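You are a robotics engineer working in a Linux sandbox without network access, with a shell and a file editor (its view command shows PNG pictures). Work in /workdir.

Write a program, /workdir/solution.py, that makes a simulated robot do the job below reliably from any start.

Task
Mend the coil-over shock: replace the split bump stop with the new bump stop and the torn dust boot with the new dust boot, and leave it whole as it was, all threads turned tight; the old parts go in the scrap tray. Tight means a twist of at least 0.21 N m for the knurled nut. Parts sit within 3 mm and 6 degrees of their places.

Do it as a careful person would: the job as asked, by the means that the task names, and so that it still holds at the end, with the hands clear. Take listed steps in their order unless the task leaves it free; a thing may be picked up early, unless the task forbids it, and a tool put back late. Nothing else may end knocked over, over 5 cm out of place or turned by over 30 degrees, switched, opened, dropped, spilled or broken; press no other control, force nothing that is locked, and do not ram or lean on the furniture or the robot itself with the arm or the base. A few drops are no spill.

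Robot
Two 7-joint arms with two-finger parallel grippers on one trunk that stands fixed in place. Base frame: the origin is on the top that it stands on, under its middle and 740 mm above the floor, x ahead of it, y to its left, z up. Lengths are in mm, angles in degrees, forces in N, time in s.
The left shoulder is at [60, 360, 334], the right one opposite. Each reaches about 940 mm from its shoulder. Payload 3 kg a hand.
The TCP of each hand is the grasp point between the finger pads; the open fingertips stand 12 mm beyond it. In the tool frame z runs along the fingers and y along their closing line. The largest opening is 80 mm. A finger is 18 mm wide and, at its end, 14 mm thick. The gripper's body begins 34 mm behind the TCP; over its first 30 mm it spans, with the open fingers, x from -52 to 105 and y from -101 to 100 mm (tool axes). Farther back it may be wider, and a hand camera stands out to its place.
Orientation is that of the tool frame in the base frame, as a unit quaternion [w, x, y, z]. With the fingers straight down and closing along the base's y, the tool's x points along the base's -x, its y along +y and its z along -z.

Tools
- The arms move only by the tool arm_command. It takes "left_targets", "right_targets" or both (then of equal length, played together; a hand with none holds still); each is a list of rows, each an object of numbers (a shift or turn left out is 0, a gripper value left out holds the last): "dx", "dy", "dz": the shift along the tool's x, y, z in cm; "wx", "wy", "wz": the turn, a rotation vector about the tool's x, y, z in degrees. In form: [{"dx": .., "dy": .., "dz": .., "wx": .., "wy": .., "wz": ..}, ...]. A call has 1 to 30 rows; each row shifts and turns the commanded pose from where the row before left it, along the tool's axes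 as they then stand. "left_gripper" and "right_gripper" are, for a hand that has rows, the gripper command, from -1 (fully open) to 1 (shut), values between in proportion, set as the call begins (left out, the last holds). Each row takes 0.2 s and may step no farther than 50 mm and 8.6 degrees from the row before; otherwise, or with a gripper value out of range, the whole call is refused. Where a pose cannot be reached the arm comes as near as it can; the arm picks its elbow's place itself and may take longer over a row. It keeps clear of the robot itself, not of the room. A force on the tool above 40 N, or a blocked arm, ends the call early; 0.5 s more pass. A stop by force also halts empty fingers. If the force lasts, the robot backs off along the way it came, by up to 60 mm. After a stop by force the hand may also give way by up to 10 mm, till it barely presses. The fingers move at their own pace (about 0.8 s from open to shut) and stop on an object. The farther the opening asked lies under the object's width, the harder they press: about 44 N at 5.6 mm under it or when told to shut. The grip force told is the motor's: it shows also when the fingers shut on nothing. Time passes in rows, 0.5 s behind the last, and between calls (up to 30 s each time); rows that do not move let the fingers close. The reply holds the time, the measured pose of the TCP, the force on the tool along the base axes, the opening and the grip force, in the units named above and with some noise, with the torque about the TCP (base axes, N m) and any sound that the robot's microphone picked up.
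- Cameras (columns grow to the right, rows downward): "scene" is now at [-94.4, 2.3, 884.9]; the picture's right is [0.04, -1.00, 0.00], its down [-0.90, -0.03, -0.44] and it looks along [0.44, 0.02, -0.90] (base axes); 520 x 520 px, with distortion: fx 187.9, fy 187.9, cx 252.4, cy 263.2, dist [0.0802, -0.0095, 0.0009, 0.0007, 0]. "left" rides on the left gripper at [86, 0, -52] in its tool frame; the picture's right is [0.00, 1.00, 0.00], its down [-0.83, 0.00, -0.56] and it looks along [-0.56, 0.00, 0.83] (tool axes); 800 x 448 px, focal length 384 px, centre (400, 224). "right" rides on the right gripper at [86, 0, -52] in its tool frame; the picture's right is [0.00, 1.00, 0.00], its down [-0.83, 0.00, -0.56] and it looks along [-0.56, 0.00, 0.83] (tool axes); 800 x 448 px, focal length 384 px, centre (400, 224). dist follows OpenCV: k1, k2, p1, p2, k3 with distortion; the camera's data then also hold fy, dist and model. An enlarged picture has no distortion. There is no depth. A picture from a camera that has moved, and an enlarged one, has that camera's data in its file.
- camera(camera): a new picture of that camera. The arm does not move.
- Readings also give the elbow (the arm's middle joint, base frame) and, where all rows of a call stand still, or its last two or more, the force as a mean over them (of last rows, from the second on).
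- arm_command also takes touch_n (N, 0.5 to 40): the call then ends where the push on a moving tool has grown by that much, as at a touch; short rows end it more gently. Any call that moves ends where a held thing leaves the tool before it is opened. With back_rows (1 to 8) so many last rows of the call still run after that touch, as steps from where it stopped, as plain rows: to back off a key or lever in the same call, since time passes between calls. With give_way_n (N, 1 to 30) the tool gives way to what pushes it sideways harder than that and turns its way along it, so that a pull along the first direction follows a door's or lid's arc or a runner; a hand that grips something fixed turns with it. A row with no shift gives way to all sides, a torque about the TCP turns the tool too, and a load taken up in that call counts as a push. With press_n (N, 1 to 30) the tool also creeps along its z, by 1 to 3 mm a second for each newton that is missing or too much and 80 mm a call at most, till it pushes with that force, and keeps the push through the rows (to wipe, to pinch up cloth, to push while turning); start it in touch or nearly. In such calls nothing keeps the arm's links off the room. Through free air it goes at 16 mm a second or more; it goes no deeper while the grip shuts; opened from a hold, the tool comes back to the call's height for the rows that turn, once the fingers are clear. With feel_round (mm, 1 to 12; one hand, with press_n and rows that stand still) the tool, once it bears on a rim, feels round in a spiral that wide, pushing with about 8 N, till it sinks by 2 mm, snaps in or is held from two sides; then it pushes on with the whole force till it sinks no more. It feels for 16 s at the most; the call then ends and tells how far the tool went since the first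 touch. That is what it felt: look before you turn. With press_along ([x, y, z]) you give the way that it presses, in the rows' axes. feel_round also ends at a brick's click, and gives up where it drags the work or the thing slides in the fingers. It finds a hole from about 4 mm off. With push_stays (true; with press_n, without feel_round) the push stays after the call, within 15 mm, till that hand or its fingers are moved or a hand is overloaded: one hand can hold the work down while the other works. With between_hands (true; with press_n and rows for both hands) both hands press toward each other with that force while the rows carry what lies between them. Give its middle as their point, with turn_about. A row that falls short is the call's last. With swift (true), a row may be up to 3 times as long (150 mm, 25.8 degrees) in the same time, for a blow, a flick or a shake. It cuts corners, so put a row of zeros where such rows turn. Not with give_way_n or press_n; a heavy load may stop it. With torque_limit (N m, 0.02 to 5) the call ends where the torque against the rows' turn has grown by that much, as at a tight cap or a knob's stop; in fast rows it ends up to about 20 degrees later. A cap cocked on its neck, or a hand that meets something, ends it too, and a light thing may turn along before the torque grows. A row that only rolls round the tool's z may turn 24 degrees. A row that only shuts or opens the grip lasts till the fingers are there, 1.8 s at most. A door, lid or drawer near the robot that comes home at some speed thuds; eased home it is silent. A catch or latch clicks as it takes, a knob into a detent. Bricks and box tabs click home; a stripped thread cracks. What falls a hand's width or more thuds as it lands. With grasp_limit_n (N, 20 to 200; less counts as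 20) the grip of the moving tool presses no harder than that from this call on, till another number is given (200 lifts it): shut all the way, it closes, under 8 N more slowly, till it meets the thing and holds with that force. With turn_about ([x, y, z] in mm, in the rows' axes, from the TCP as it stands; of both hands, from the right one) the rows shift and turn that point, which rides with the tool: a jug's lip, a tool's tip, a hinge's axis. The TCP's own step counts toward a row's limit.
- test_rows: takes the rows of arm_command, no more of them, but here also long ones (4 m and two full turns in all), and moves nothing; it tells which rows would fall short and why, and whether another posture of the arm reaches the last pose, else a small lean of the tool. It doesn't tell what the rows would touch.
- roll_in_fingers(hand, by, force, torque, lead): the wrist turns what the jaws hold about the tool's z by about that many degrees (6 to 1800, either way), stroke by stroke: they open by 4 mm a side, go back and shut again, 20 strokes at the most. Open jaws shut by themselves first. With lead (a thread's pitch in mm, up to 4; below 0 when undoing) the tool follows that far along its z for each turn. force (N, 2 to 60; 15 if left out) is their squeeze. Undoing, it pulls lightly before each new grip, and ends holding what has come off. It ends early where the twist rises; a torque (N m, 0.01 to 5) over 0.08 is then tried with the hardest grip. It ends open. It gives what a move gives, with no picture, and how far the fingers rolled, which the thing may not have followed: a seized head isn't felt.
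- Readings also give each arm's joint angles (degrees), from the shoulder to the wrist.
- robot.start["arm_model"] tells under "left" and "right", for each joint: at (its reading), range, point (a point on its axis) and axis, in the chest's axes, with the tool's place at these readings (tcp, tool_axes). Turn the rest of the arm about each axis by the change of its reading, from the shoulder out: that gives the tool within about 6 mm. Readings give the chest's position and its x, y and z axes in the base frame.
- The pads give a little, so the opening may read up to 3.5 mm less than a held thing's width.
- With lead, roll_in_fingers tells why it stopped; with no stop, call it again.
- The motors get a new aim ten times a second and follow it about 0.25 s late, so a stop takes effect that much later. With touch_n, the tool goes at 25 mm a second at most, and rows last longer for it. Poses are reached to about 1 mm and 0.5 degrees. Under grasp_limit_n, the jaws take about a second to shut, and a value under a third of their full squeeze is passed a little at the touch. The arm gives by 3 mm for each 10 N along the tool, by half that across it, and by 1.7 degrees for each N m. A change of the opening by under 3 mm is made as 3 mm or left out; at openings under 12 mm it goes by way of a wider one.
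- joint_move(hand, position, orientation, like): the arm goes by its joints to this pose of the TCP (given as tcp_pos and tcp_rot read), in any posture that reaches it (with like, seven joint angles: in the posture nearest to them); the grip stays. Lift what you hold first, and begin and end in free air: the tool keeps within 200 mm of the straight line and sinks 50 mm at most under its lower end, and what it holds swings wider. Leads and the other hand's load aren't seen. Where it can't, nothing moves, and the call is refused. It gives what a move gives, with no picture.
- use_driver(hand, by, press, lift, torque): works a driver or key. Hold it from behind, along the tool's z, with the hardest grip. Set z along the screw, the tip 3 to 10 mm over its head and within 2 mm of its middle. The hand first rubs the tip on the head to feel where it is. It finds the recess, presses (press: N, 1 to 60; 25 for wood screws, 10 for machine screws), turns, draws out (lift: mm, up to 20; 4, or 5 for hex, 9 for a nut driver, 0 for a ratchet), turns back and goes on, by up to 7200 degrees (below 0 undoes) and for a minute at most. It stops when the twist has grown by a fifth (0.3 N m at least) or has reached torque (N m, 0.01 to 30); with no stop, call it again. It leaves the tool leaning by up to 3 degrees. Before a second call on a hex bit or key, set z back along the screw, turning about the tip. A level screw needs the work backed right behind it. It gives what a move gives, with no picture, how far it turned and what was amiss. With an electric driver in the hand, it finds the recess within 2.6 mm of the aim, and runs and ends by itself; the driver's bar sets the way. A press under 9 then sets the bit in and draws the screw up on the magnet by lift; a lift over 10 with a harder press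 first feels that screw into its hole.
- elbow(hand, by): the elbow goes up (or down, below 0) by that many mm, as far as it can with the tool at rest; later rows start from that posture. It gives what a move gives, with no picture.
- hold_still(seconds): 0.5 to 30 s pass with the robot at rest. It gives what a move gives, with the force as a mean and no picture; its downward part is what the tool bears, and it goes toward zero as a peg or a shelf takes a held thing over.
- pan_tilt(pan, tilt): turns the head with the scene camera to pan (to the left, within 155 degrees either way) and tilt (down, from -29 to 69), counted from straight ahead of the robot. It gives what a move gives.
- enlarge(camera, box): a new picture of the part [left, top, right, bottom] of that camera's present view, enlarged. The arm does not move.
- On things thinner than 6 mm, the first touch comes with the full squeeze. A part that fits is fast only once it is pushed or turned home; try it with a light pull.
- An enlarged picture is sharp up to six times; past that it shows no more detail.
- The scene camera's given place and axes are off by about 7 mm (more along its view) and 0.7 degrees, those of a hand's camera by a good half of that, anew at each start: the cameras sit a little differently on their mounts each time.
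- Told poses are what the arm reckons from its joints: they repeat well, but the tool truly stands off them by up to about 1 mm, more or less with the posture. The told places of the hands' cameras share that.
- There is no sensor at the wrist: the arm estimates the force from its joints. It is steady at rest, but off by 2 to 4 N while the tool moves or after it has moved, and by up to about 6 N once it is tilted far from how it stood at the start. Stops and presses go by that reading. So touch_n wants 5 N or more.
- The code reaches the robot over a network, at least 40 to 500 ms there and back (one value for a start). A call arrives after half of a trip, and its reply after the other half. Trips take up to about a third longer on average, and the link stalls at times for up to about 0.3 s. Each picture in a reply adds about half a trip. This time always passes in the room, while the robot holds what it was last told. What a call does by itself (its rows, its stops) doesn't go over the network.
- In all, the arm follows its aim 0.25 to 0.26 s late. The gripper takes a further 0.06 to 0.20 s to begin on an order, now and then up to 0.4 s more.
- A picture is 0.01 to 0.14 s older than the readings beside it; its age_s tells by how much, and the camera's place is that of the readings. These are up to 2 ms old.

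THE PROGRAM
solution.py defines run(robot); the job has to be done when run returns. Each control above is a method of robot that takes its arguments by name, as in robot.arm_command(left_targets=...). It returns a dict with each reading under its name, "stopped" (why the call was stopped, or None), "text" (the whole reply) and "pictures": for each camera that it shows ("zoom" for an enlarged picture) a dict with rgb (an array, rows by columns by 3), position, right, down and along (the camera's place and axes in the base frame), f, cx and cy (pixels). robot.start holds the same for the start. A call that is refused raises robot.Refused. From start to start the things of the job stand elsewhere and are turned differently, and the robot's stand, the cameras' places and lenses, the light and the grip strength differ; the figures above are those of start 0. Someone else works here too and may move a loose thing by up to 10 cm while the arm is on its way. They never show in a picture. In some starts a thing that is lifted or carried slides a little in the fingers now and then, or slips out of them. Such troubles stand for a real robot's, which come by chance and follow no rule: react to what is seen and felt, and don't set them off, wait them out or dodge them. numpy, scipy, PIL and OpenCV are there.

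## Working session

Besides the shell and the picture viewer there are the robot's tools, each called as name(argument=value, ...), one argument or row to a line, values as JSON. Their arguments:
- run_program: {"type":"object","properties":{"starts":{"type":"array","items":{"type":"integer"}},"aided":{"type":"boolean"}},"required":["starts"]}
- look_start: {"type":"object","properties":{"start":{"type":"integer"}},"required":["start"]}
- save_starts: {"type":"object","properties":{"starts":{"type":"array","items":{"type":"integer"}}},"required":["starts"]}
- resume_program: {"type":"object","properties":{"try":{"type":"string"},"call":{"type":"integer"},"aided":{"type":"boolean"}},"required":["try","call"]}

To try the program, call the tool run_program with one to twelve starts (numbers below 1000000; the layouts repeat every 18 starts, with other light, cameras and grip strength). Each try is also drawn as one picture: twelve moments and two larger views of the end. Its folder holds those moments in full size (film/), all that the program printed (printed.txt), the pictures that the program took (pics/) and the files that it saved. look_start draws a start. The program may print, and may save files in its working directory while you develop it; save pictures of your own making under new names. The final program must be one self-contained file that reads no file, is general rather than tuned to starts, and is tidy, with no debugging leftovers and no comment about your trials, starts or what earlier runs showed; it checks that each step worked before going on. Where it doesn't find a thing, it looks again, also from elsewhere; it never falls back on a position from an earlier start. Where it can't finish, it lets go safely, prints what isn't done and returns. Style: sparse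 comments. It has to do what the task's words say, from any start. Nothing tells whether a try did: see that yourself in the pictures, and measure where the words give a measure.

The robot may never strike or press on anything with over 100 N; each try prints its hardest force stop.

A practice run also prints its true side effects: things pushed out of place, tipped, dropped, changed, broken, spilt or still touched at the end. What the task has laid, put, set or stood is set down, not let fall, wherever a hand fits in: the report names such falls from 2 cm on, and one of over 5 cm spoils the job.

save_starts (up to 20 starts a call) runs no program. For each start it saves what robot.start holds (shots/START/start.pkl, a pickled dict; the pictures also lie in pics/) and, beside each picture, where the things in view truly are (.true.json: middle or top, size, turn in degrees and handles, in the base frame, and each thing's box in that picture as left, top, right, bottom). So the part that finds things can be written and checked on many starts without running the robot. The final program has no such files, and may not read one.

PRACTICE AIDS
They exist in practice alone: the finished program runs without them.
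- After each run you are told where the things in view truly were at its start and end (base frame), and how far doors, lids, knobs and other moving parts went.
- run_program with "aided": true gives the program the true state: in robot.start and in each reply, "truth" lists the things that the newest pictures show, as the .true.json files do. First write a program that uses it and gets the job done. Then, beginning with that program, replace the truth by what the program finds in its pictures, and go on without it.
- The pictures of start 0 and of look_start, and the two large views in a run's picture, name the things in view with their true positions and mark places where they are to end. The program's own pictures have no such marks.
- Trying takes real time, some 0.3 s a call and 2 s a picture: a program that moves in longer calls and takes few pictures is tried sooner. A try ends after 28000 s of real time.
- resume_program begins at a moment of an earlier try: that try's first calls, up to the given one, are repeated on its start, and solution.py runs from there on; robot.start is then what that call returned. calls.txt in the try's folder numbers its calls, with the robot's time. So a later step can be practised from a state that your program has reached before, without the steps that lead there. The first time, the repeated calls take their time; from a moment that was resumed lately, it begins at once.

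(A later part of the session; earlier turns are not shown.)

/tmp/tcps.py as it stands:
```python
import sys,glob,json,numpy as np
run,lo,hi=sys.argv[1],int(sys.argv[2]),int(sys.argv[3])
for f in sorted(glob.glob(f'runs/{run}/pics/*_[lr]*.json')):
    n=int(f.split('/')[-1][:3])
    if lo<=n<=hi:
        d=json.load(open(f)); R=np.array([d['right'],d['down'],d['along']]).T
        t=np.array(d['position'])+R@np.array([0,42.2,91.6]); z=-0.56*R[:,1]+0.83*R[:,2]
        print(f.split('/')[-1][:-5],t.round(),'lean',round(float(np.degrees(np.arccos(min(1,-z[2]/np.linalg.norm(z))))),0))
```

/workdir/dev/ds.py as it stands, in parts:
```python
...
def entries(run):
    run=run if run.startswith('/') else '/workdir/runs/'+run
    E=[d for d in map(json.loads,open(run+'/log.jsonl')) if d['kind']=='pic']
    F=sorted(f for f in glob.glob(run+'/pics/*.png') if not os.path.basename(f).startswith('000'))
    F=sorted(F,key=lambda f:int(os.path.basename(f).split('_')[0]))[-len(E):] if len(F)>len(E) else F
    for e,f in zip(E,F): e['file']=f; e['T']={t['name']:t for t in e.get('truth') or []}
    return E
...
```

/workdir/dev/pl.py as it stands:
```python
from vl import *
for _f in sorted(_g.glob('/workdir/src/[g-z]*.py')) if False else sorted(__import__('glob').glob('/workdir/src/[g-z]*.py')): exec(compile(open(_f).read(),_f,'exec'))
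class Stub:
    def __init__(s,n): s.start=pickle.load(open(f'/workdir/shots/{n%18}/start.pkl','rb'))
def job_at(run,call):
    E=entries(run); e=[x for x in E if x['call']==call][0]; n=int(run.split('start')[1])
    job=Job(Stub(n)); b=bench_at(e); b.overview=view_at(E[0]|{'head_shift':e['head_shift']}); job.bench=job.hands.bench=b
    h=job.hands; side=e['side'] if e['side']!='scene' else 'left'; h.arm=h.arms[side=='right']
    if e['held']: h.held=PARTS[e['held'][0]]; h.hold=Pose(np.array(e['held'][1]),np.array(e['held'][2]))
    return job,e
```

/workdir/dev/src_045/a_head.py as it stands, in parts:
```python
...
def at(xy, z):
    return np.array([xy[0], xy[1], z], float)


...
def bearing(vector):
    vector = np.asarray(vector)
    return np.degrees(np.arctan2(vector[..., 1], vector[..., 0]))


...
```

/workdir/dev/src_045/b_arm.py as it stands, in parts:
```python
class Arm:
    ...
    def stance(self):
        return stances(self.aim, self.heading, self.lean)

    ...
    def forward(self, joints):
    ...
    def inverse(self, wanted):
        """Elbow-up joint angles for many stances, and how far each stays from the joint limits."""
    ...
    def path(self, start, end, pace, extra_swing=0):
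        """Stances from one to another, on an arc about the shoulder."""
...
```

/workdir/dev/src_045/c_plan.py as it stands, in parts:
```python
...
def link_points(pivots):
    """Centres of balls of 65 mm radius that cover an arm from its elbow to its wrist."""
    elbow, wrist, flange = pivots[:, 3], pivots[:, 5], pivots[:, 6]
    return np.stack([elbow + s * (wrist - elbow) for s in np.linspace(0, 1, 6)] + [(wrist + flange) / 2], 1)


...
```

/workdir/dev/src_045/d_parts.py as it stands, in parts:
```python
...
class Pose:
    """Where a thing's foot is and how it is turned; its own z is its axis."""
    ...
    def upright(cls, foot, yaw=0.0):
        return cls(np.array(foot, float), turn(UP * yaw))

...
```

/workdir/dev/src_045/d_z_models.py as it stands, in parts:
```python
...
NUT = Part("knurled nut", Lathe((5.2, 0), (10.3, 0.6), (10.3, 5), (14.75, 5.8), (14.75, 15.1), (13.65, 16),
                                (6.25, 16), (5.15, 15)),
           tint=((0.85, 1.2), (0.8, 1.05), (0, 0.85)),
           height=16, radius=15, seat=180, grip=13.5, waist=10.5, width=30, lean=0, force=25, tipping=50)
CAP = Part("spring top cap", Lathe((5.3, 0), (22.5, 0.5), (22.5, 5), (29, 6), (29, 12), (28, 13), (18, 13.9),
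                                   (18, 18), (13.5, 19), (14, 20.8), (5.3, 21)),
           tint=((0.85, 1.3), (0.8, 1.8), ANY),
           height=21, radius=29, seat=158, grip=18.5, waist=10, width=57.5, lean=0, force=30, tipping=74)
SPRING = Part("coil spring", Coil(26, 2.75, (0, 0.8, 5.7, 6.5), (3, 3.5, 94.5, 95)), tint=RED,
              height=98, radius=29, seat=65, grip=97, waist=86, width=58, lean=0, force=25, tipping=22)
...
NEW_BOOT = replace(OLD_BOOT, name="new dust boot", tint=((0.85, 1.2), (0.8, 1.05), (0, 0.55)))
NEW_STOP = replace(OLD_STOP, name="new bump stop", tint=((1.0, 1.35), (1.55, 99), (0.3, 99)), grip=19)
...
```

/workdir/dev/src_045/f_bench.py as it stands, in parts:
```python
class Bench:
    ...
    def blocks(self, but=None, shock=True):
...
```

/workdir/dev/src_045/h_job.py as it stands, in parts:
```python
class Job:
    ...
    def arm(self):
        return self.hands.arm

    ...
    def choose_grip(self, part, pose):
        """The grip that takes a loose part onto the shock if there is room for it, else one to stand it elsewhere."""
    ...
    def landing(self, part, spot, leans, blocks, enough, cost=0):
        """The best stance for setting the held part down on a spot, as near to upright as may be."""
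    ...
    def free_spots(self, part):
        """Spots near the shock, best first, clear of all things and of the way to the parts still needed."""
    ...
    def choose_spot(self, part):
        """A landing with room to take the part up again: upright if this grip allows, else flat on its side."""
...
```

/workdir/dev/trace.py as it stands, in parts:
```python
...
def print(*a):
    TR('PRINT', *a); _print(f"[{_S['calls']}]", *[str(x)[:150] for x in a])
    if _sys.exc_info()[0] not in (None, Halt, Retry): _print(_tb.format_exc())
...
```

View /tmp/m202.png

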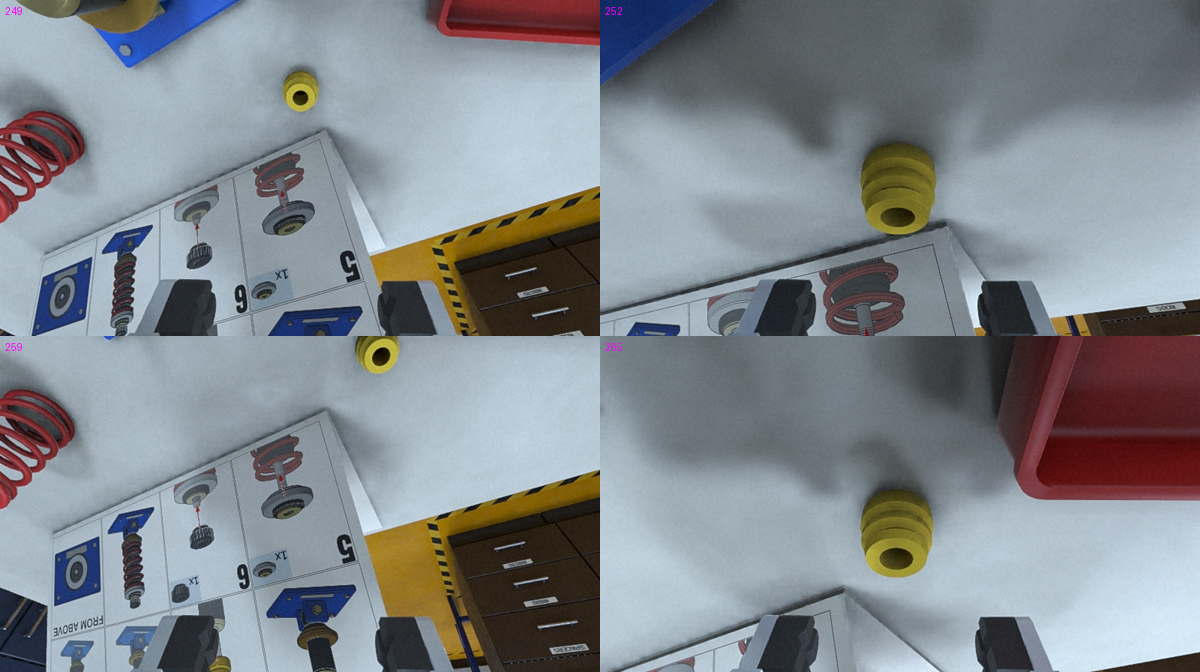

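run_program(
  starts=[212,213,214,215,216,217,218,219,220,221,222,223],
)

```text
start 212: the program ran to its end; ended at 862 s after 475 calls; force stops 0; side effects: none; picture: runs/046_start212/film.png
truly, at the start (base frame, mm): new bump stop middle [222.0, 42.0, 13.0], turned -62.0 degrees; new dust boot middle [232.0, -94.0, 44.0], turned -101.0 degrees; coil spring middle [330.0, 100.0, 114.0], turned -90.0 degrees; spring top cap middle [330.0, 100.0, 169.0], turned -90.0 degrees; knurled nut middle [330.0, 100.0, 188.0], turned -90.0 degrees; torn dust boot middle [330.0, 100.0, 106.0], turned -90.0 degrees; w scrap top [403.0, 284.0, 4.0], turned -126.0 degrees; leaflet middle [582.0, -94.0, 133.0], turned -93.0 degrees
truly, at the end (base frame, mm): new dust boot middle [330.0, 100.0, 106.0], turned -103.0 degrees; coil spring middle [330.0, 100.0, 114.0], turned -90.0 degrees; spring top cap middle [330.0, 100.0, 168.0], turned -90.0 degrees; knurled nut middle [330.0, 100.0, 187.0], turned -36.0 degrees; split bump stop middle [423.0, 269.0, 17.0], turned -109.0 degrees; torn dust boot middle [352.0, 271.0, 48.0], turned -93.0 degrees; w scrap top [403.0, 284.0, 4.0], turned -126.0 degrees
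Done: the shock has its new bump stop and dust boot, and the old ones are in the scrap tray.

start 213: the program ran to its end; ended at 882 s after 444 calls; force stops 1, the hardest at 40 N; side effects: none; picture: runs/046_start213/film.png
truly, at the start (base frame, mm): new bump stop middle [248.0, -112.0, 13.0], turned -60.0 degrees; new dust boot middle [464.0, 35.0, 44.0], turned -88.0 degrees; coil spring middle [280.0, 0.0, 114.0], turned -90.0 degrees; spring top cap middle [280.0, 0.0, 169.0], turned -90.0 degrees; knurled nut middle [280.0, 0.0, 188.0], turned -90.0 degrees; torn dust boot middle [280.0, 0.0, 106.0], turned -90.0 degrees; w scrap top [191.0, 193.0, 4.0], turned -118.0 degrees
truly, at the end (base frame, mm): new dust boot middle [280.0, 0.0, 106.0], turned -108.0 degrees; coil spring middle [279.0, -1.0, 114.0], turned -91.0 degrees; spring top cap middle [280.0, 0.0, 168.0], turned -93.0 degrees; knurled nut middle [280.0, 0.0, 187.0], turned -41.0 degrees; split bump stop middle [199.0, 158.0, 17.0], turned -92.0 degrees; torn dust boot middle [143.0, 168.0, 48.0], turned -127.0 degrees; w scrap top [191.0, 194.0, 4.0], turned -118.0 degrees
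Done: the shock has its new bump stop and dust boot, and the old ones are in the scrap tray.

start 214: the program ran to its end; ended at 886 s after 526 calls; force stops 0; side effects: none; picture: runs/046_start214/film.png
truly, at the start (base frame, mm): new dust boot middle [207.0, -240.0, 44.0], turned 157.0 degrees; coil spring middle [280.0, -150.0, 114.0], turned -90.0 degrees; spring top cap middle [280.0, -150.0, 169.0], turned -90.0 degrees; knurled nut middle [280.0, -150.0, 188.0], turned -90.0 degrees; torn dust boot middle [280.0, -150.0, 106.0], turned -90.0 degrees; w scrap top [175.0, 139.0, 4.0], turned -83.0 degrees; leaflet middle [528.0, -373.0, 133.0], turned -99.0 degrees
truly, at the end (base frame, mm): new dust boot middle [279.0, -150.0, 105.0], turned 164.0 degrees; coil spring middle [280.0, -149.0, 114.0], turned -91.0 degrees; spring top cap middle [280.0, -149.0, 168.0], turned -91.0 degrees; knurled nut middle [280.0, -150.0, 187.0], turned 12.0 degrees; split bump stop middle [199.0, 144.0, 17.0], turned -89.0 degrees; torn dust boot middle [148.0, 96.0, 48.0], turned -106.0 degrees; w scrap top [175.0, 140.0, 4.0], turned -83.0 degrees; leaflet middle [528.0, -373.0, 133.0], turned -99.0 degrees
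Done: the shock has its new bump stop and dust boot, and the old ones are in the scrap tray.

start 215: the program ran to its end; ended at 754 s after 443 calls; force stops 0; side effects: none; picture: runs/046_start215/film.png
truly, at the start (base frame, mm): new bump stop middle [446.0, -264.0, 13.0], turned 119.0 degrees; new dust boot middle [444.0, -49.0, 44.0], turned 85.0 degrees; coil spring middle [330.0, -100.0, 114.0], turned -90.0 degrees; spring top cap middle [330.0, -100.0, 169.0], turned -90.0 degrees; knurled nut middle [330.0, -100.0, 188.0], turned -90.0 degrees; torn dust boot middle [330.0, -100.0, 106.0], turned -90.0 degrees; w scrap top [273.0, 171.0, 4.0], turned -106.0 degrees; leaflet middle [594.0, -267.0, 133.0], turned -89.0 degrees
truly, at the end (base frame, mm): new dust boot middle [330.0, -100.0, 105.0], turned 84.0 degrees; coil spring middle [330.0, -101.0, 114.0], turned -89.0 degrees; spring top cap middle [330.0, -100.0, 168.0], turned -89.0 degrees; knurled nut middle [330.0, -100.0, 187.0], turned -62.0 degrees; split bump stop middle [274.0, 172.0, 17.0], turned -84.0 degrees; torn dust boot middle [230.0, 137.0, 48.0], turned -92.0 degrees
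Done: the shock has its new bump stop and dust boot, and the old ones are in the scrap tray.

start 216: the program ran to its end; ended at 790 s after 480 calls; force stops 0; side effects: none; picture: runs/046_start216/film.png
truly, at the start (base frame, mm): new bump stop middle [294.0, -146.0, 13.0], turned 115.0 degrees; new dust boot middle [152.0, -3.0, 44.0], turned -106.0 degrees; coil spring middle [280.0, -50.0, 114.0], turned -90.0 degrees; spring top cap middle [280.0, -50.0, 169.0], turned -90.0 degrees; knurled nut middle [280.0, -50.0, 188.0], turned -90.0 degrees; w scrap top [242.0, 172.0, 4.0], turned -52.0 degrees; leaflet middle [517.0, -319.0, 133.0], turned -98.0 degrees
truly, at the end (base frame, mm): new dust boot middle [280.0, -50.0, 106.0], turned -104.0 degrees; coil spring middle [280.0, -50.0, 114.0], turned -90.0 degrees; spring top cap middle [280.0, -50.0, 168.0], turned -90.0 degrees; knurled nut middle [280.0, -50.0, 187.0], turned -49.0 degrees; split bump stop middle [262.0, 188.0, 17.0], turned -63.0 degrees; torn dust boot middle [196.0, 184.0, 48.0], turned -105.0 degrees; w scrap top [242.0, 172.0, 4.0], turned -52.0 degrees
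Done: the shock has its new bump stop and dust boot, and the old ones are in the scrap tray.

start 217: the program ran to its end; ended at 859 s after 450 calls; force stops 0; side effects: none; picture: runs/046_start217/film.png
truly, at the start (base frame, mm): new bump stop middle [264.0, -68.0, 13.0], turned 19.0 degrees; new dust boot middle [314.0, -150.0, 44.0], turned -133.0 degrees; coil spring middle [330.0, 50.0, 114.0], turned -90.0 degrees; spring top cap middle [330.0, 50.0, 169.0], turned -90.0 degrees; knurled nut middle [330.0, 50.0, 188.0], turned -90.0 degrees; torn dust boot middle [330.0, 50.0, 106.0], turned -90.0 degrees; w scrap top [347.0, 247.0, 4.0], turned -110.0 degrees; leaflet middle [599.0, -56.0, 133.0], turned -94.0 degrees
truly, at the end (base frame, mm): new dust boot middle [330.0, 50.0, 106.0], turned -124.0 degrees; coil spring middle [330.0, 51.0, 114.0], turned -87.0 degrees; spring top cap middle [330.0, 50.0, 168.0], turned -90.0 degrees; knurled nut middle [330.0, 50.0, 187.0], turned -66.0 degrees; split bump stop middle [371.0, 239.0, 17.0], turned -61.0 degrees; torn dust boot middle [305.0, 218.0, 48.0], turned -90.0 degrees; w scrap top [348.0, 246.0, 4.0], turned -110.0 degrees
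Done: the shock has its new bump stop and dust boot, and the old ones are in the scrap tray.

start 218: the program ran to its end; ended at 375 s after 222 calls; force stops 0; side effects: none; picture: runs/046_start218/film.png
truly, at the start (base frame, mm): new bump stop middle [294.0, -158.0, 13.0], turned -107.0 degrees; new dust boot middle [258.0, -394.0, 44.0], turned 56.0 degrees; coil spring middle [230.0, -50.0, 114.0], turned -90.0 degrees; spring top cap middle [230.0, -50.0, 169.0], turned -90.0 degrees; knurled nut middle [230.0, -50.0, 188.0], turned -90.0 degrees; w scrap top [327.0, 198.0, 4.0], turned -57.0 degrees; leaflet middle [469.0, -224.0, 133.0], turned -83.0 degrees; scrap tray middle [327.0, 198.0, 18.0], turned -57.0 degrees
truly, at the end (base frame, mm): new bump stop middle [294.0, -158.0, 13.0], turned -107.0 degrees; new dust boot middle [258.0, -394.0, 44.0], turned 56.0 degrees; coil spring middle [231.0, -186.0, 49.0], turned 115.0 degrees; spring top cap middle [305.0, -275.0, 11.0], turned -101.0 degrees; knurled nut middle [425.0, 340.0, 8.0], turned 72.0 degrees; split bump stop middle [348.0, 211.0, 17.0], turned -87.0 degrees; torn dust boot middle [282.0, 210.0, 48.0], turned -91.0 degrees; w scrap top [327.0, 198.0, 4.0], turned -57.0 degrees
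Stopped: cannot get at the new bump stop. Not done: fit the new bump stop; fit the new dust boot; fit the coil spring; fit the spring top cap; screw the knurled nut tight; look into the scrap tray; check that the torn dust boot is in the scrap tray; check that the split bump stop is in the scrap tray; draw the hands back

start 219: the program ran to its end; ended at 727 s after 450 calls; force stops 0; side effects: none; picture: runs/046_start219/film.png
truly, at the start (base frame, mm): new bump stop middle [277.0, -269.0, 13.0], turned -158.0 degrees; new dust boot middle [132.0, -65.0, 44.0], turned -141.0 degrees; coil spring middle [330.0, 0.0, 114.0], turned -90.0 degrees; spring top cap middle [330.0, 0.0, 169.0], turned -90.0 degrees; knurled nut middle [330.0, 0.0, 188.0], turned -90.0 degrees; torn dust boot middle [330.0, 0.0, 106.0], turned -90.0 degrees; w scrap top [296.0, 263.0, 4.0], turned -102.0 degrees; leaflet middle [587.0, -244.0, 133.0], turned -84.0 degrees
truly, at the end (base frame, mm): new dust boot middle [330.0, 0.0, 106.0], turned -139.0 degrees; coil spring middle [331.0, 0.0, 114.0], turned -90.0 degrees; spring top cap middle [330.0, -1.0, 168.0], turned -91.0 degrees; knurled nut middle [330.0, 0.0, 187.0], turned -40.0 degrees; split bump stop middle [297.0, 265.0, 17.0], turned -72.0 degrees; torn dust boot middle [254.0, 226.0, 48.0], turned -92.0 degrees
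Done: the shock has its new bump stop and dust boot, and the old ones are in the scrap tray.

start 220: the program ran to its end; ended at 946 s after 524 calls; force stops 0; side effects: none; picture: runs/046_start220/film.png
truly, at the start (base frame, mm): new bump stop middle [457.0, 63.0, 13.0], turned 19.0 degrees; new dust boot middle [278.0, -192.0, 44.0], turned -31.0 degrees; coil spring middle [330.0, 0.0, 114.0], turned -90.0 degrees; spring top cap middle [330.0, 0.0, 169.0], turned -90.0 degrees; knurled nut middle [330.0, 0.0, 188.0], turned -90.0 degrees; torn dust boot middle [330.0, 0.0, 106.0], turned -90.0 degrees; w scrap top [433.0, 284.0, 4.0], turned -120.0 degrees; leaflet middle [601.0, -142.0, 133.0], turned -90.0 degrees
truly, at the end (base frame, mm): new dust boot middle [330.0, 1.0, 106.0], turned -29.0 degrees; coil spring middle [330.0, 0.0, 114.0], turned -99.0 degrees; spring top cap middle [330.0, 0.0, 168.0], turned -100.0 degrees; knurled nut middle [330.0, 0.0, 187.0], turned -67.0 degrees; split bump stop middle [455.0, 272.0, 17.0], turned -90.0 degrees; torn dust boot middle [384.0, 262.0, 48.0], turned -13.0 degrees
Done: the shock has its new bump stop and dust boot, and the old ones are in the scrap tray.

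start 221: the program ran to its end; ended at 697 s after 438 calls; force stops 0; side effects: none; picture: runs/046_start221/film.png
truly, at the start (base frame, mm): new bump stop middle [214.0, -341.0, 13.0], turned -20.0 degrees; new dust boot middle [311.0, -220.0, 44.0], turned -64.0 degrees; coil spring middle [280.0, -50.0, 114.0], turned -90.0 degrees; spring top cap middle [280.0, -50.0, 169.0], turned -90.0 degrees; knurled nut middle [280.0, -50.0, 188.0], turned -90.0 degrees; torn dust boot middle [280.0, -50.0, 106.0], turned -90.0 degrees; w scrap top [225.0, 117.0, 4.0], turned -54.0 degrees; leaflet middle [525.0, -234.0, 133.0], turned -100.0 degrees
truly, at the end (base frame, mm): new dust boot middle [280.0, -50.0, 106.0], turned -61.0 degrees; coil spring middle [281.0, -50.0, 114.0], turned -89.0 degrees; spring top cap middle [280.0, -50.0, 168.0], turned -91.0 degrees; knurled nut middle [280.0, -50.0, 187.0], turned -129.0 degrees; split bump stop middle [244.0, 131.0, 17.0], turned -65.0 degrees; torn dust boot middle [177.0, 132.0, 48.0], turned -109.0 degrees; w scrap top [225.0, 117.0, 4.0], turned -54.0 degrees
Done: the shock has its new bump stop and dust boot, and the old ones are in the scrap tray.

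start 222: the program ran to its end; ended at 734 s after 453 calls; force stops 0; side effects: none; picture: runs/046_start222/film.png
truly, at the start (base frame, mm): new bump stop middle [416.0, -87.0, 13.0], turned 127.0 degrees; new dust boot middle [303.0, -270.0, 44.0], turned -110.0 degrees; coil spring middle [330.0, 0.0, 114.0], turned -90.0 degrees; spring top cap middle [330.0, 0.0, 169.0], turned -90.0 degrees; knurled nut middle [330.0, 0.0, 188.0], turned -90.0 degrees; torn dust boot middle [330.0, 0.0, 106.0], turned -90.0 degrees; w scrap top [241.0, 262.0, 4.0], turned -91.0 degrees; leaflet middle [596.0, -250.0, 133.0], turned -86.0 degrees
truly, at the end (base frame, mm): new dust boot middle [330.0, 0.0, 106.0], turned -110.0 degrees; coil spring middle [330.0, 0.0, 114.0], turned -90.0 degrees; spring top cap middle [330.0, 0.0, 168.0], turned -89.0 degrees; knurled nut middle [330.0, 0.0, 187.0], turned -55.0 degrees; split bump stop middle [266.0, 261.0, 17.0], turned -93.0 degrees; torn dust boot middle [211.0, 221.0, 48.0], turned -98.0 degrees
Done: the shock has its new bump stop and dust boot, and the old ones are in the scrap tray.

start 223: the program ran to its end; ended at 793 s after 451 calls; force stops 0; side effects: none; picture: runs/046_start223/film.png
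truly, at the start (base frame, mm): new bump stop middle [295.0, -267.0, 13.0], turned 86.0 degrees; new dust boot middle [376.0, -211.0, 44.0], turned -62.0 degrees; coil spring middle [330.0, 0.0, 114.0], turned -90.0 degrees; spring top cap middle [330.0, 0.0, 169.0], turned -90.0 degrees; knurled nut middle [330.0, 0.0, 188.0], turned -90.0 degrees; torn dust boot middle [330.0, 0.0, 106.0], turned -90.0 degrees; w scrap top [450.0, 291.0, 4.0], turned -130.0 degrees; leaflet middle [603.0, -178.0, 133.0], turned -92.0 degrees; scrap tray middle [450.0, 291.0, 18.0], turned -130.0 degrees
truly, at the end (base frame, mm): new dust boot middle [330.0, 0.0, 106.0], turned -67.0 degrees; coil spring middle [330.0, 0.0, 114.0], turned -91.0 degrees; spring top cap middle [330.0, 0.0, 168.0], turned -91.0 degrees; knurled nut middle [330.0, 0.0, 187.0], turned -41.0 degrees; split bump stop middle [452.0, 294.0, 17.0], turned -76.0 degrees; torn dust boot middle [397.0, 280.0, 48.0], turned -90.0 degrees
Done: the shock has its new bump stop and dust boot, and the old ones are in the scrap tray.
```

```bash
cd /workdir; python3 /tmp/tcps.py 046_start218 0 400 | awk '{printf "%s | ", $0} NR%3==0{print ""}'; echo; cat src/f_bench.py
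```

```text
000_left [559. 135. 388.] lean 0.0 | 000_right [ 479. -299.  418.] lean 0.0 | 008_right [186.  57. 310.] lean 40.0 | 
011_right [221. -49. 235.] lean 0.0 | 013_right [221. -49. 235.] lean 0.0 | 016_right [220. -49. 235.] lean 0.0 | 
018_right [293.  -8. 271.] lean 40.0 | 026_left [289.  42. 311.] lean 40.0 | 028_left [229. -49. 235.] lean 0.0 | 
031_left [230. -50. 235.] lean 0.0 | 033_left [229. -50. 235.] lean 0.0 | 036_left [258.  29. 270.] lean 40.0 | 
050_left [231. -51. 229.] lean 0.0 | 054_left [231. -51. 219.] lean 0.0 | 063_left [231. -51. 219.] lean 0.0 | 
072_left [230. -51. 218.] lean 0.0 | 081_left [230. -51. 219.] lean 0.0 | 090_left [230. -51. 219.] lean 0.0 | 
099_left [230. -50. 218.] lean 0.0 | 109_left [230. -51. 219.] lean 0.0 | 120_left [230. -51. 218.] lean 0.0 | 
126_left [230. -51. 206.] lean 0.0 | 128_left [230. -51. 219.] lean 0.0 | 132_left [426. 339. 123.] lean 0.0 | 
133_left [425. 339. 124.] lean 0.0 | 135_left [425. 339.  35.] lean 0.0 | 139_left [425. 339.  80.] lean 0.0 | 
144_left [230. -51. 228.] lean 0.0 | 149_left [231. -51. 177.] lean 0.0 | 152_left [230. -50. 224.] lean 0.0 | 
155_left [ 306. -275.  128.] lean 0.0 | 156_left [ 306. -275.  128.] lean 0.0 | 158_left [ 305. -276.   41.] lean 0.0 | 
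163_left [ 305. -276.  108.] lean 0.0 | 168_left [230. -51. 229.] lean 0.0 | 174_left [230. -51. 162.] lean 0.0 | 
182_left [230. -50. 257.] lean 0.0 | 183_left [230. -50. 257.] lean 0.0 | 186_left [230. -50. 302.] lean 0.0 | 
190_left [ 232. -185.  206.] lean 0.0 | 191_left [ 231. -185.  207.] lean 0.0 | 194_left [ 231. -185.  119.] lean 0.0 | 
198_left [ 231. -186.  148.] lean 0.0 | 208_right [228. -50. 227.] lean 0.0 | 214_right [229. -50. 134.] lean 43.0 | 
216_right [228. -51. 278.] lean 43.0 | 220_right [282. 210. 189.] lean 42.0 | 221_right [281. 210. 188.] lean 42.0 | 
223_right [281. 210. 100.] lean 42.0 | 228_right [281. 209. 141.] lean 43.0 | 232_right [230. -49. 227.] lean 0.0 | 
237_right [230. -50. 129.] lean 42.0 | 240_right [230. -49. 222.] lean 42.0 | 243_right [344. 211. 134.] lean 29.0 | 
244_right [345. 211. 134.] lean 29.0 | 246_right [345. 210.  45.] lean 29.0 | 251_right [344. 210.  86.] lean 30.0 | 

class Bench:
    """What is known of the things on the bench, and the looks that tell it."""

    def __init__(self, robot):
        self.robot = robot
        self.head, self.head_shift = View(robot.start["pictures"]["scene"]), np.zeros(3)
        self.shock = self.tray = self.leaflet = self.overview = None
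        self.places, self.false_leads = {}, []

    def rod(self, height):
        return self.shock.foot + UP * height

    def height(self, part):
        """How high on the shock a part sits; 0 if it is elsewhere."""
        offset = self.places[part].foot - self.shock.foot if part in self.places else 0 * UP
        return offset[2] if length(offset[:2]) < 8 and offset[2] > 40 else 0

    def seated(self, part):
        return abs(self.height(part) - part.seat) < 3.5

    def in_tray(self, points):
        return (np.abs(self.tray.inward(points)[..., :2]) < (82, 72)).all(-1)

    def floor(self, point):
        on_plate = (np.abs(self.shock.inward(point)[:2]) < (45, 60)).all()
        return 8 if on_plate else 4 if self.in_tray(point) else 0

    def bare(self, spots):
        """Which of these spots the overview showed as plain bench."""
        plain = (self.overview.tinted(PALE) & ~self.overview.busy).astype(np.float32)
        return self.overview.sample(plain, self.overview.project(spots[:, None] + lattice(12, 48, 48, 0))).mean(1) > 0.9

    def blocks(self, but=None, shock=True):
        if self.shock is None:
            return []
        blocks = [part.block(pose) for part, pose in self.places.items()
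                  if part is not but and (shock or not self.height(part))]
        if shock:
            blocks += [Block(self.shock.foot, top, radius=radius) for radius, top in COLUMN]
            blocks += [Block(bolt, 13, radius=4) for bolt in self.shock.outward(BOLTS)]
            blocks.append(Block(self.shock.foot, 6, (45, 60), yaw=self.shock.yaw))
        for x, y, half in (84.5, 0, (3, 77)), (-84.5, 0, (3, 77)), (0, 74.5, (87, 3)), (0, -74.5, (87, 3)):
            blocks.append(Block(self.tray.outward(at((x, y), 0)), 35, half, yaw=self.tray.yaw))
        return blocks + [Block(self.leaflet.foot, 268, (97, 210), 8, self.leaflet.yaw, 0.55)]

    def solids(self, but):
        """Clouds of points that cover the known things."""
        column = [np.vstack([ring(radius, 8, 12), ring(radius, top, 12)]) + self.shock.foot for radius, top in COLUMN]
        others = [part.skin(pose) for part, pose in self.places.items() if part is not but]
        return column + others + [self.leaflet.outward(LEAFLET.points)]

    def head_view(self, points):
        """An enlarged picture from the head that takes in these points."""
        pixels = self.head.project(points)
        middle, half = (pixels.min(0) + pixels.max(0)) / 2, np.ptp(pixels, axis=0).max() / 2
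        box = np.clip(np.r_[middle - half, middle + half], 0, len(self.head.rgb))
        view = View(self.robot.enlarge(camera="scene", box=box.astype(int).tolist())["pictures"]["zoom"])
        view.camera = view.camera.moved(self.head_shift)
        return view

    def hand_view(self, arm):
        view = View(self.robot.camera(camera=arm.side)["pictures"][arm.side], arm.lens)
        arm.follow(view.told)
        return view.without(arm.tcp + finger_points(arm.width) @ arm.tool.T)

    def survey(self):
        """Finds the shock, the tray and the leaflet."""
        for tilt in None, 66, 56:
            if tilt:
                self.robot.pan_tilt(pan=0, tilt=tilt)
                self.head = View(self.robot.camera(camera="scene")["pictures"]["scene"])
            view = self.head_view(np.array([[x, y, z] for x, z in ((70, 0), (700, 270)) for y in (-600, 560)]))
            shock = view.spot(WHOLE, view.likely(view.tinted(BLUE), 8, 90, 4), range(-90, 90, 6), (36, 36))
            tray = view.spot(TRAY, view.likely(view.tinted(RED), 20, 150, 3), range(0, 180, 4), (45, 45))
            leaflet = self.spot_leaflet(view)
            if min(shock[0], tray[0], leaflet[0]) > 0.42:
                break
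        for name, (score, _), least in ("shock", shock, 0.42), ("scrap tray", tray, 0.36), ("leaflet", leaflet, 0.28):
            if score < least:
                raise Retry("could not find the " + name)
        self.shock, self.tray, self.leaflet, self.overview = shock[1], tray[1], leaflet[1], view

    def spot_leaflet(self, view):
        """The arms are pale and edged too, so the outline has to be filled with print."""
        printed, best = view.tinted(PALE) & view.busy, (0, None)
        for place in view.likely(printed, 230, 300, 3):
            score, pose = view.spot(LEAFLET, [place], range(-30, 31, 2), (150, 130))
            if score:
                filled = printed[view.hull(pose.outward(LEAFLET.points))].mean()
                best = max(best, (score * min(1, filled / 0.33) ** 3, pose), key=first)
        return best

    def calibrate(self, arm, views):
        """Solves views of the whole shock for the hand camera's offset and the shock's place as this arm reckons it."""
        def shock(values):
            return self.shock.moved(values[6:9], turn(UP * values[9]), self.shock.foot)

        def matched(view, pose, reach):
            points, normals = view.outline(WHOLE, pose)
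            return view, pose.inward(points), normals, *view.match(points, normals, reach)

        def misses(values):
            for view in views:
                view.correct(values[:6])
            return np.concatenate([((view.project(shock(values).outward(points)) - targets) * normals).sum(1)
                                   for view, points, normals, targets, _ in found])

        def solved(values, spreads):
            sure = np.concatenate([match[4] for match in found])
            for spread in spreads:
                values = solve(misses, values, np.r_[4, 4, 8, 0.6, 0.6, 0.6, 20, 20, 1, 3], sure, spread)
            return np.mean(sure * np.exp(-(misses(values) / 1.2) ** 2)), values

        values, found = np.zeros(10), []
        for view in views:
            _, pose = view.search(WHOLE, [shock(values)], lattice(0.9, 9, 9, 9) if found else lattice(1.5, 30, 30, 9))
            found.append(matched(view, view.fit(WHOLE, pose, (4, 4, 4, 0.6, 0.6, 2))[1], 2))
            _, values = solved(values, (20, 4, 1))
        for reach in 3, 2:
            found = [matched(view, shock(values), reach) for view in views]
            score, values = solved(values, (0.7,))
        if score > 0.5:
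            arm.lens, arm.shock = values[:6], shock(values)
            shift = at(arm.shock.foot - self.shock.foot, 0)
            self.shock, self.tray, self.leaflet = arm.shock, self.tray.moved(shift), self.leaflet.moved(shift)
            self.places = {part: pose.moved(shift) for part, pose in self.places.items()}
            self.head_shift, self.overview.camera = self.head_shift + shift, self.overview.camera.moved(shift)

    def see_tray(self, view, reach=20):
        yaws = self.tray.yaw + lattice(3, reach / 3)[:, 0]
        score, pose = view.without(self.solids(None)).spot(TRAY, [self.tray.foot], yaws, (reach, reach))
        if score > 0.4:
            self.tray = pose
        return score > 0.4

    def see_on_rod(self, view, part):
        """Looks for a part anywhere between its seat and the rod's tip."""
        best, hiding = (0, None), [(ROD, self.shock)]
        heights = np.outer(np.arange(-2, ROD_TIP + 1 - part.seat, 0.6), UP)
        shifts = (lattice(0.6, 1.2, 1.2, 0)[:, None] + heights).reshape(-1, 3)
        for yaw in part.shape.yaws:
            _, pose = view.search(part.shape, [Pose.upright(self.rod(part.seat), yaw)], shifts, hiding)
            pose = Pose(at(self.shock.foot, pose.foot[2]), pose.frame)
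            best = max(best, view.fit(part.shape, pose, (0.5, 0.5, 3, 0.5, 0.5, part.shape.spin), hiding), key=first)
        return self.keep(part, best[0] and best[0] * view.filled(part, best[1]), best[1], 0.29)

    def trials(self, views, part, thorough):
        """Views and guesses for a loose part: as it was last seen, then standing where its tint shows, then tilted."""
        known, leads = [self.places[part]] if part in self.places else [], []
        if known and known[0].tilt < 20:
            middle = part.middle(known[0])
            known = [part.resting(middle, turn(UP * known[0].yaw), self.floor(middle))]
        known += part.shape.likenesses(known[0]) if known else []
        for view in (view.without(self.solids(part)) for view in views):
            if known:
                yield view, known
            places = [place for place in view.likely(view.tinted(part.tint) & view.busy, part.height / 2, part.size, 10)
                      if all(length(place - part.middle(pose)) < 140 for pose in known) and self.could_hold(place)]
            leads += [(view, place) for place in places[:3]]
        for tilted in (False, True)[:1 + thorough]:
            for view, place in leads:
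                yield view, list(view.guesses(part, place, self.floor(place), tilted))

    def sight(self, views, part, thorough=True):
        best = 0, None
        for view, guesses in self.trials(views, part, thorough):
            best = max(best, view.recognise(part, guesses), key=first)
            if best[0] > 0.55:
                break
        return best

    def could_hold(self, place):
        offset = place - self.shock.foot
        return (offset[0] < 380 and abs(offset[1]) < 600 and place[0] > 20
                and all(block.distance(place) > 0 for block in ROBOT_BLOCKS)
                and sum(length(place - lead) < 30 for lead in self.false_leads) < 2)

    def keep(self, part, score, pose, least=0.4):
        if score > least:
            self.places[part] = pose
        return score > least

    def see_loose(self, view, part):
        return self.keep(part, *self.sight([view], part))

    def in_view(self, view, part):
        return view.without(self.solids(part)).shows(part.skin(self.places[part])) > 0.6

    def refresh(self, view, but=None):
        """Follows the loose parts in a view, since someone may have moved them."""
        for part in list(self.places):
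            if part is not but and not self.height(part) and self.in_view(view, part):
                self.keep(part, *self.sight([view], part, False), 0.5)

    def scan(self, parts):
        """Searches the bench for loose parts with the head camera, a piece at a time."""
        tiles = [rectangle(240, 250, 0) + (x, self.shock.foot[1] + y, 0) for x in (210, 510) for y in (-370, 0, 370)]
        views = [self.head_view(tile) for tile in tiles]
        for part in parts:
            self.keep(part, *self.sight(views, part))
```

View /workdir/runs/046_start218/film.png

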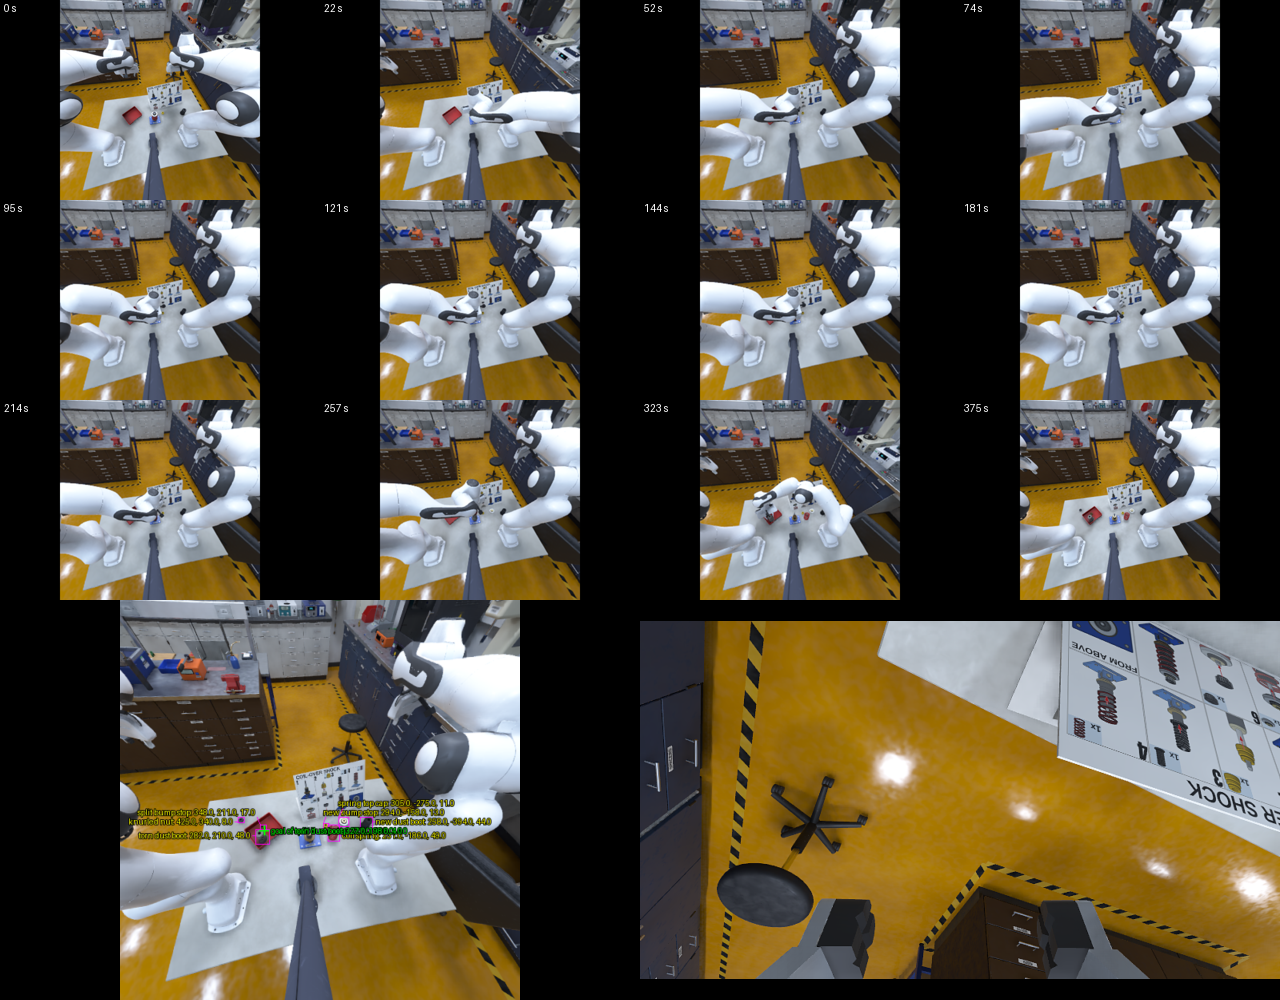

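```bash
cd /workdir; cat dev/vl.py | head -40; ls runs | grep -E "start(2|20|38|56|110|128|146)$" | tr '\n' ' '; for r in runs/04[0-4]_start{110,128,146}; do ls $r/log.jsonl 2>/dev/null; done; sed -n 1,59p src/d_z_models.py
```

```text
import sys; sys.path.insert(0,'/workdir/dev')
import glob as _g, time, pickle, re, types
for _f in sorted(_g.glob('/workdir/src/[a-f]*.py')): exec(compile(open(_f).read(),_f,'exec'))
from ds import entries,load
np.set_printoptions(suppress=True,precision=2,linewidth=200)
def draw(view,items,scale=2,box=None,gamma=0.6,text='',size=None):
    im=(255*(view.rgb/255)**gamma).astype(np.uint8)[:,:,::-1]
    P=[view.project(view.outline(*it)[0]) for it in items]
    if box is None:
        A=np.vstack(P) if P and len(np.vstack(P)) else np.array([[0,0],im.shape[1::-1]])
        c=(A.min(0)+A.max(0))/2; h=np.ptp(A,axis=0).max()/2*1.15+8; box=np.r_[c-h,c+h]
    if size: scale=size/(box[2]-box[0])
    W,H=int(round((box[2]-box[0])*scale)),int(round((box[3]-box[1])*scale))
    out=cv2.warpAffine(im,np.array([[scale,0,-box[0]*scale],[0,scale,-box[1]*scale]],float),(W,H),flags=cv2.INTER_CUBIC)
    for p in P:
        for q in (p-box[:2])*scale: cv2.circle(out,tuple(int(v) for v in np.round(q*8)),6,(0,255,0),-1,cv2.LINE_AA,3)
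    cv2.putText(out,text,(2,12),0,0.42,(255,0,255),1)
    return out
def sheet(ims,cols,f='/tmp/m.png'):
    H=max(i.shape[0] for i in ims);W=max(i.shape[1] for i in ims)
    M=np.zeros((-(-len(ims)//cols)*H,cols*W,3),np.uint8)
    for k,i in enumerate(ims):
        r,c=divmod(k,cols); M[r*H:r*H+i.shape[0],c*W:c*W+i.shape[1]]=i
    cv2.imwrite(f,M)
RUNS=['023_start1','023_start2','023_start3','023_start4']+['025_start%d'%i for i in (5,6,7,8,9,10,11,12,13,14,16,17)]
CAL=pickle.load(open('/workdir/dev/cal.pkl','rb'))
PARTS={p.name:p for p in(NUT,CAP,SPRING,OLD_BOOT,OLD_STOP,NEW_BOOT,NEW_STOP)}
def mk(e,lens=np.zeros(6)):
    v=View(load(e['file']),np.array(lens))
    return v if e['side']=='scene' else v.without(np.array(e['tcp'])+finger_points(e['width'])@np.array(e['tool']).T)
def truth_pose(T,name): return Pose.upright(np.array(T[name]['centre'])-UP*PARTS[name].height/2)
def true_bench(T,base):
    b=Bench.__new__(Bench); b.shock=Pose.upright(base); b.false_leads=[]
    b.tray=Pose.upright(at(T['w scrap']['top'],0),T['w scrap']['yaw']); b.leaflet=Pose.upright(at(T['leaflet']['centre'],0),T['leaflet']['yaw']+90)
    b.places={p:truth_pose(T,n) for n,p in PARTS.items() if n in T}
    return b
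def history(r):
    A=entries(r); T={}
    for a in A[::-1]: T.update(a['T'])
    for e in A:
023_start2 029_start2 034_start20 035_start20 036_start2 037_start20 038_start38 039_start56 040_start110 042_start128 044_start146 runs/042_start128/log.jsonl
runs/044_start146/log.jsonl
@dataclass(frozen=True)
class Part:
    """A part of the shock. Seat is where its foot sits on the shock; other heights count from its foot.

    It is gripped at grip with that lean when it stands, and at waist when it does not.
    Let go at a tilt under tipping, it settles upright.
    """
    name: str
    shape: object
    tint: tuple
    height: float
    radius: float
    seat: float
    grip: float
    waist: float
    width: float
    lean: float
    force: float
    tipping: float
    soft: bool = False

    @property
    def size(self):
        return max(self.height, 2 * self.radius)

    @property
    def opening(self):
        return min(80, self.width + 22)

    @property
    def tight_opening(self):
        return self.width + 11

    @property
    def least_width(self):
        return self.width * (0.6 if self.soft else 0.68)

    def skin(self, pose):
        return pose.outward(np.vstack([ring(r, z, 24) for r, z in self.shape.corners]))

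    def middle(self, pose):
        return pose.point(self.height / 2)

    def top(self, pose):
        return self.skin(pose)[:, 2].max()

    def upright_lean(self, axis):
        """The lean that stands it up, given its axis in the tool frame. The spring stands on either end."""
        ends = 2 if self is SPRING else 1
        return 13 + wrap(ends * (np.degrees(np.arctan2(axis[..., 0], -axis[..., 2])) - 13)) / ends

    def block(self, pose):
        half = self.height / 2 * length(pose.axis[:2]), 0
        return Block(self.middle(pose), self.top(pose), half, self.radius, bearing(pose.axis))

    def resting(self, xy, frame, floor):
        """The pose in which it touches the floor with its middle over xy."""
        pose = Pose(at(xy, 0) - frame[:, 2] * self.height / 2, frame)
        return pose.moved(UP * (floor - self.skin(pose)[:, 2].min()))
```

```bash
cd /workdir; grep -v -E "arm_command$|camera$|enlarge$|hold_still$" runs/046_start213/calls.txt | head; python3 /tmp/tcps.py 046_start213 205 380 | awk '{printf "%s | ", $0} NR%3==0{print ""}'
```

```text
208_right [280.  -1. 227.] lean 0.0 | 214_right [282.   0. 135.] lean 43.0 | 216_right [282.  -0. 278.] lean 43.0 | 
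221_right [144. 168. 190.] lean 43.0 | 222_right [144. 168. 190.] lean 43.0 | 224_right [144. 168. 100.] lean 43.0 | 
228_right [144. 167. 141.] lean 43.0 | 232_right [281.   0. 227.] lean 0.0 | 238_right [281.  -0. 129.] lean 42.0 | 
240_right [282.  -0. 222.] lean 42.0 | 244_right [198. 159. 134.] lean 30.0 | 245_right [198. 159. 134.] lean 30.0 | 
247_right [198. 158.  45.] lean 30.0 | 251_right [198. 159.  87.] lean 30.0 | 260_left [ 248. -110.  216.] lean 42.0 | 
262_left [ 247. -111.   66.] lean 42.0 | 266_left [ 248. -111.   20.] lean 42.0 | 268_left [ 248. -111.   45.] lean 42.0 | 
272_left [279.   0. 233.] lean 42.0 | 274_left [279.   0. 215.] lean 42.0 | 282_left [280.   1. 227.] lean 0.0 | 
285_left [464.  34. 216.] lean 43.0 | 287_left [463.  35. 127.] lean 43.0 | 303_left [463.  35.  73.] lean 43.0 | 
305_left [463.  35.  94.] lean 42.0 | 307_left [463.  35.  98.] lean 43.0 | 310_left [277.   1. 289.] lean 43.0 | 
312_left [278.  -0. 272.] lean 43.0 | 321_left [280.   1. 228.] lean 0.0 | 324_left [445. 287. 214.] lean 0.0 | 
326_left [446. 287. 137.] lean 0.0 | 331_left [446. 287.  97.] lean 0.0 | 333_left [447. 286. 122.] lean 0.0 | 
336_left [281.   1. 309.] lean 0.0 | 338_left [281.   1. 292.] lean 0.0 | 347_left [280.   1. 228.] lean 0.0 | 
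349_left [ 294. -253.  216.] lean 0.0 | 351_left [ 294. -253.   61.] lean 0.0 | 355_left [ 294. -254.   19.] lean 0.0 | 
357_left [ 295. -254.   44.] lean 0.0 | 360_left [280.   1. 233.] lean 0.0 | 363_left [280.   0. 215.] lean 0.0 | 
369_left [280.   1. 228.] lean 0.0 | 372_left [384. 136. 216.] lean 0.0 | 374_left [385. 137.  56.] lean 0.0 | 
378_left [385. 136.  14.] lean 0.0 | 380_left [385. 136.  39.] lean 0.0 | 
```

```bash
cd /workdir; cat > /tmp/r218.py <<'P'
import sys; sys.path.insert(0,'/workdir/dev')
from pl import *
def state(run):
    E=[e for e in entries(run) if e['held'] and e['held'][0]=='coil spring']
    job,e=job_at(run,E[3]['call']); b,h=job.bench,job.hands; arm=h.arm
    o=h.arms[arm is h.arms[0]]; spot=o.shoulder+(490,o.sign*170); J=o.inverse(np.r_[spot,480,bearing(spot-o.shoulder)-o.sign*45,0][None])[0]; t,_,piv,_=o.forward(J)
    arm.in_the_way=np.vstack([link_points(piv)[0],(t+piv[:,6])/2,(piv[:,0]+piv[:,3])/2,piv[:,0]+(0,-65*o.sign,10)])
    arm.aim=np.array(e['tcp']); arm.heading=float(bearing(-np.array(e['tool'])[:,0])); arm.lean=0; arm.width=58
    return job
if __name__=='__main__':
  for run in '042_start128','044_start146':
    job=state(run); b,h=job.bench,job.hands
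    print(run,{p.name:v.foot.round() for p,v in b.places.items()})
    for p,xy in (NUT,(425,340)),(CAP,(305,-275)): b.places[p]=Pose.upright(at(xy,0))
    for p in NEW_STOP,NEW_BOOT,CAP,NUT:
        o=job.choose_grip(p,b.places[p]); print(p.name,o.arm.side,o.stance.round(),round(o.room,1))
    S=job.free_spots(SPRING); print(S[:,:2].round().astype(int).tolist())
    print([round(job.landing(SPRING,s,[0],b.blocks(),30).room) for s in S])
    t=time.time(); o=job.choose_spot(SPRING); print(o.stance,o.room,time.time()-t)
P
python3 /tmp/r218.py
```

```text
042_start128 {'split bump stop': array([231., -50., 112.]), 'torn dust boot': array([232., -50.,  66.]), 'new dust boot': array([ 257., -394.,   -0.]), 'new bump stop': array([ 295., -159.,   -0.]), 'knurled nut': array([441., 325.,   0.]), 'spring top cap': array([427.,  84.,  -0.])}
new bump stop left [ 295. -159.   15.    4.   16.] 7.6
new dust boot left [ 257. -394.   73.   15.   43.] 30.7
spring top cap left [ 305. -275.   15.    1.   16.] 10.4
knurled nut left [ 425.  340.   14. -103.    0.] 30.9
[[156, -200], [156, -185], [201, 85], [201, -230], [156, 70], [141, -155], [216, -200], [171, -245], [426, 55], [216, -170], [201, -260], [381, 55], [351, 40], [216, -260], [426, 85], [246, -200], [156, -140], [171, -275], [231, -290], [261, -230], [246, -290], [141, -275], [261, -290], [291, -245], [276, -275], [291, -275], [426, 340], [321, 25], [141, -20], [246, 55]]
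[-26, -20, -100, -13, -100, -32, 14, -39, 6, 24, -28, 27, 25, -19, 28, 20, -22, -55, -25, 5, -14, -71, -11, -20, -20, -13, 12, 19, -21, 16]
[381.05  54.97  97.45 -63.5    0.57] 25.958638863328474 4.964521408081055
044_start146 {'split bump stop': array([229., -49., 112.]), 'torn dust boot': array([229., -49.,  68.]), 'new dust boot': array([ 254., -388.,   -0.]), 'new bump stop': array([ 291., -156.,   -0.]), 'knurled nut': array([409., 340.,   0.]), 'spring top cap': array([244.,  70.,   0.])}
new bump stop left [ 291. -156.   15.    4.   16.] 3.6
new dust boot left [ 254. -388.   73.   25.   43.] 32.2
spring top cap left [ 305. -275.   15.   11.   16.] 4.1
knurled nut left [ 425.  340.   14. -118.    0.] 30.9
[[154, -199], [154, -184], [184, 86], [184, -199], [229, 86], [169, -169], [244, 71], [169, -244], [214, -169], [154, -154], [199, -274], [394, 41], [169, -154], [409, 41], [184, -289], [439, 41], [184, -304], [169, -289], [169, -304], [289, -229], [274, -244], [274, -289], [439, 326], [439, 341], [319, 26], [244, 56], [334, 26], [409, 86], [259, 86], [304, 26]]
[-27, -22, -100, -7, -100, -12, 16, -40, 22, -23, -39, 7, -12, 5, -57, -12, -65, -66, -75, -9, -14, -21, -6, 0, 19, 16, 17, 21, 11, 5]
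[ 214.35 -169.59   96.93 -143.74    0.12] 21.826641117804513 6.526313066482544
```

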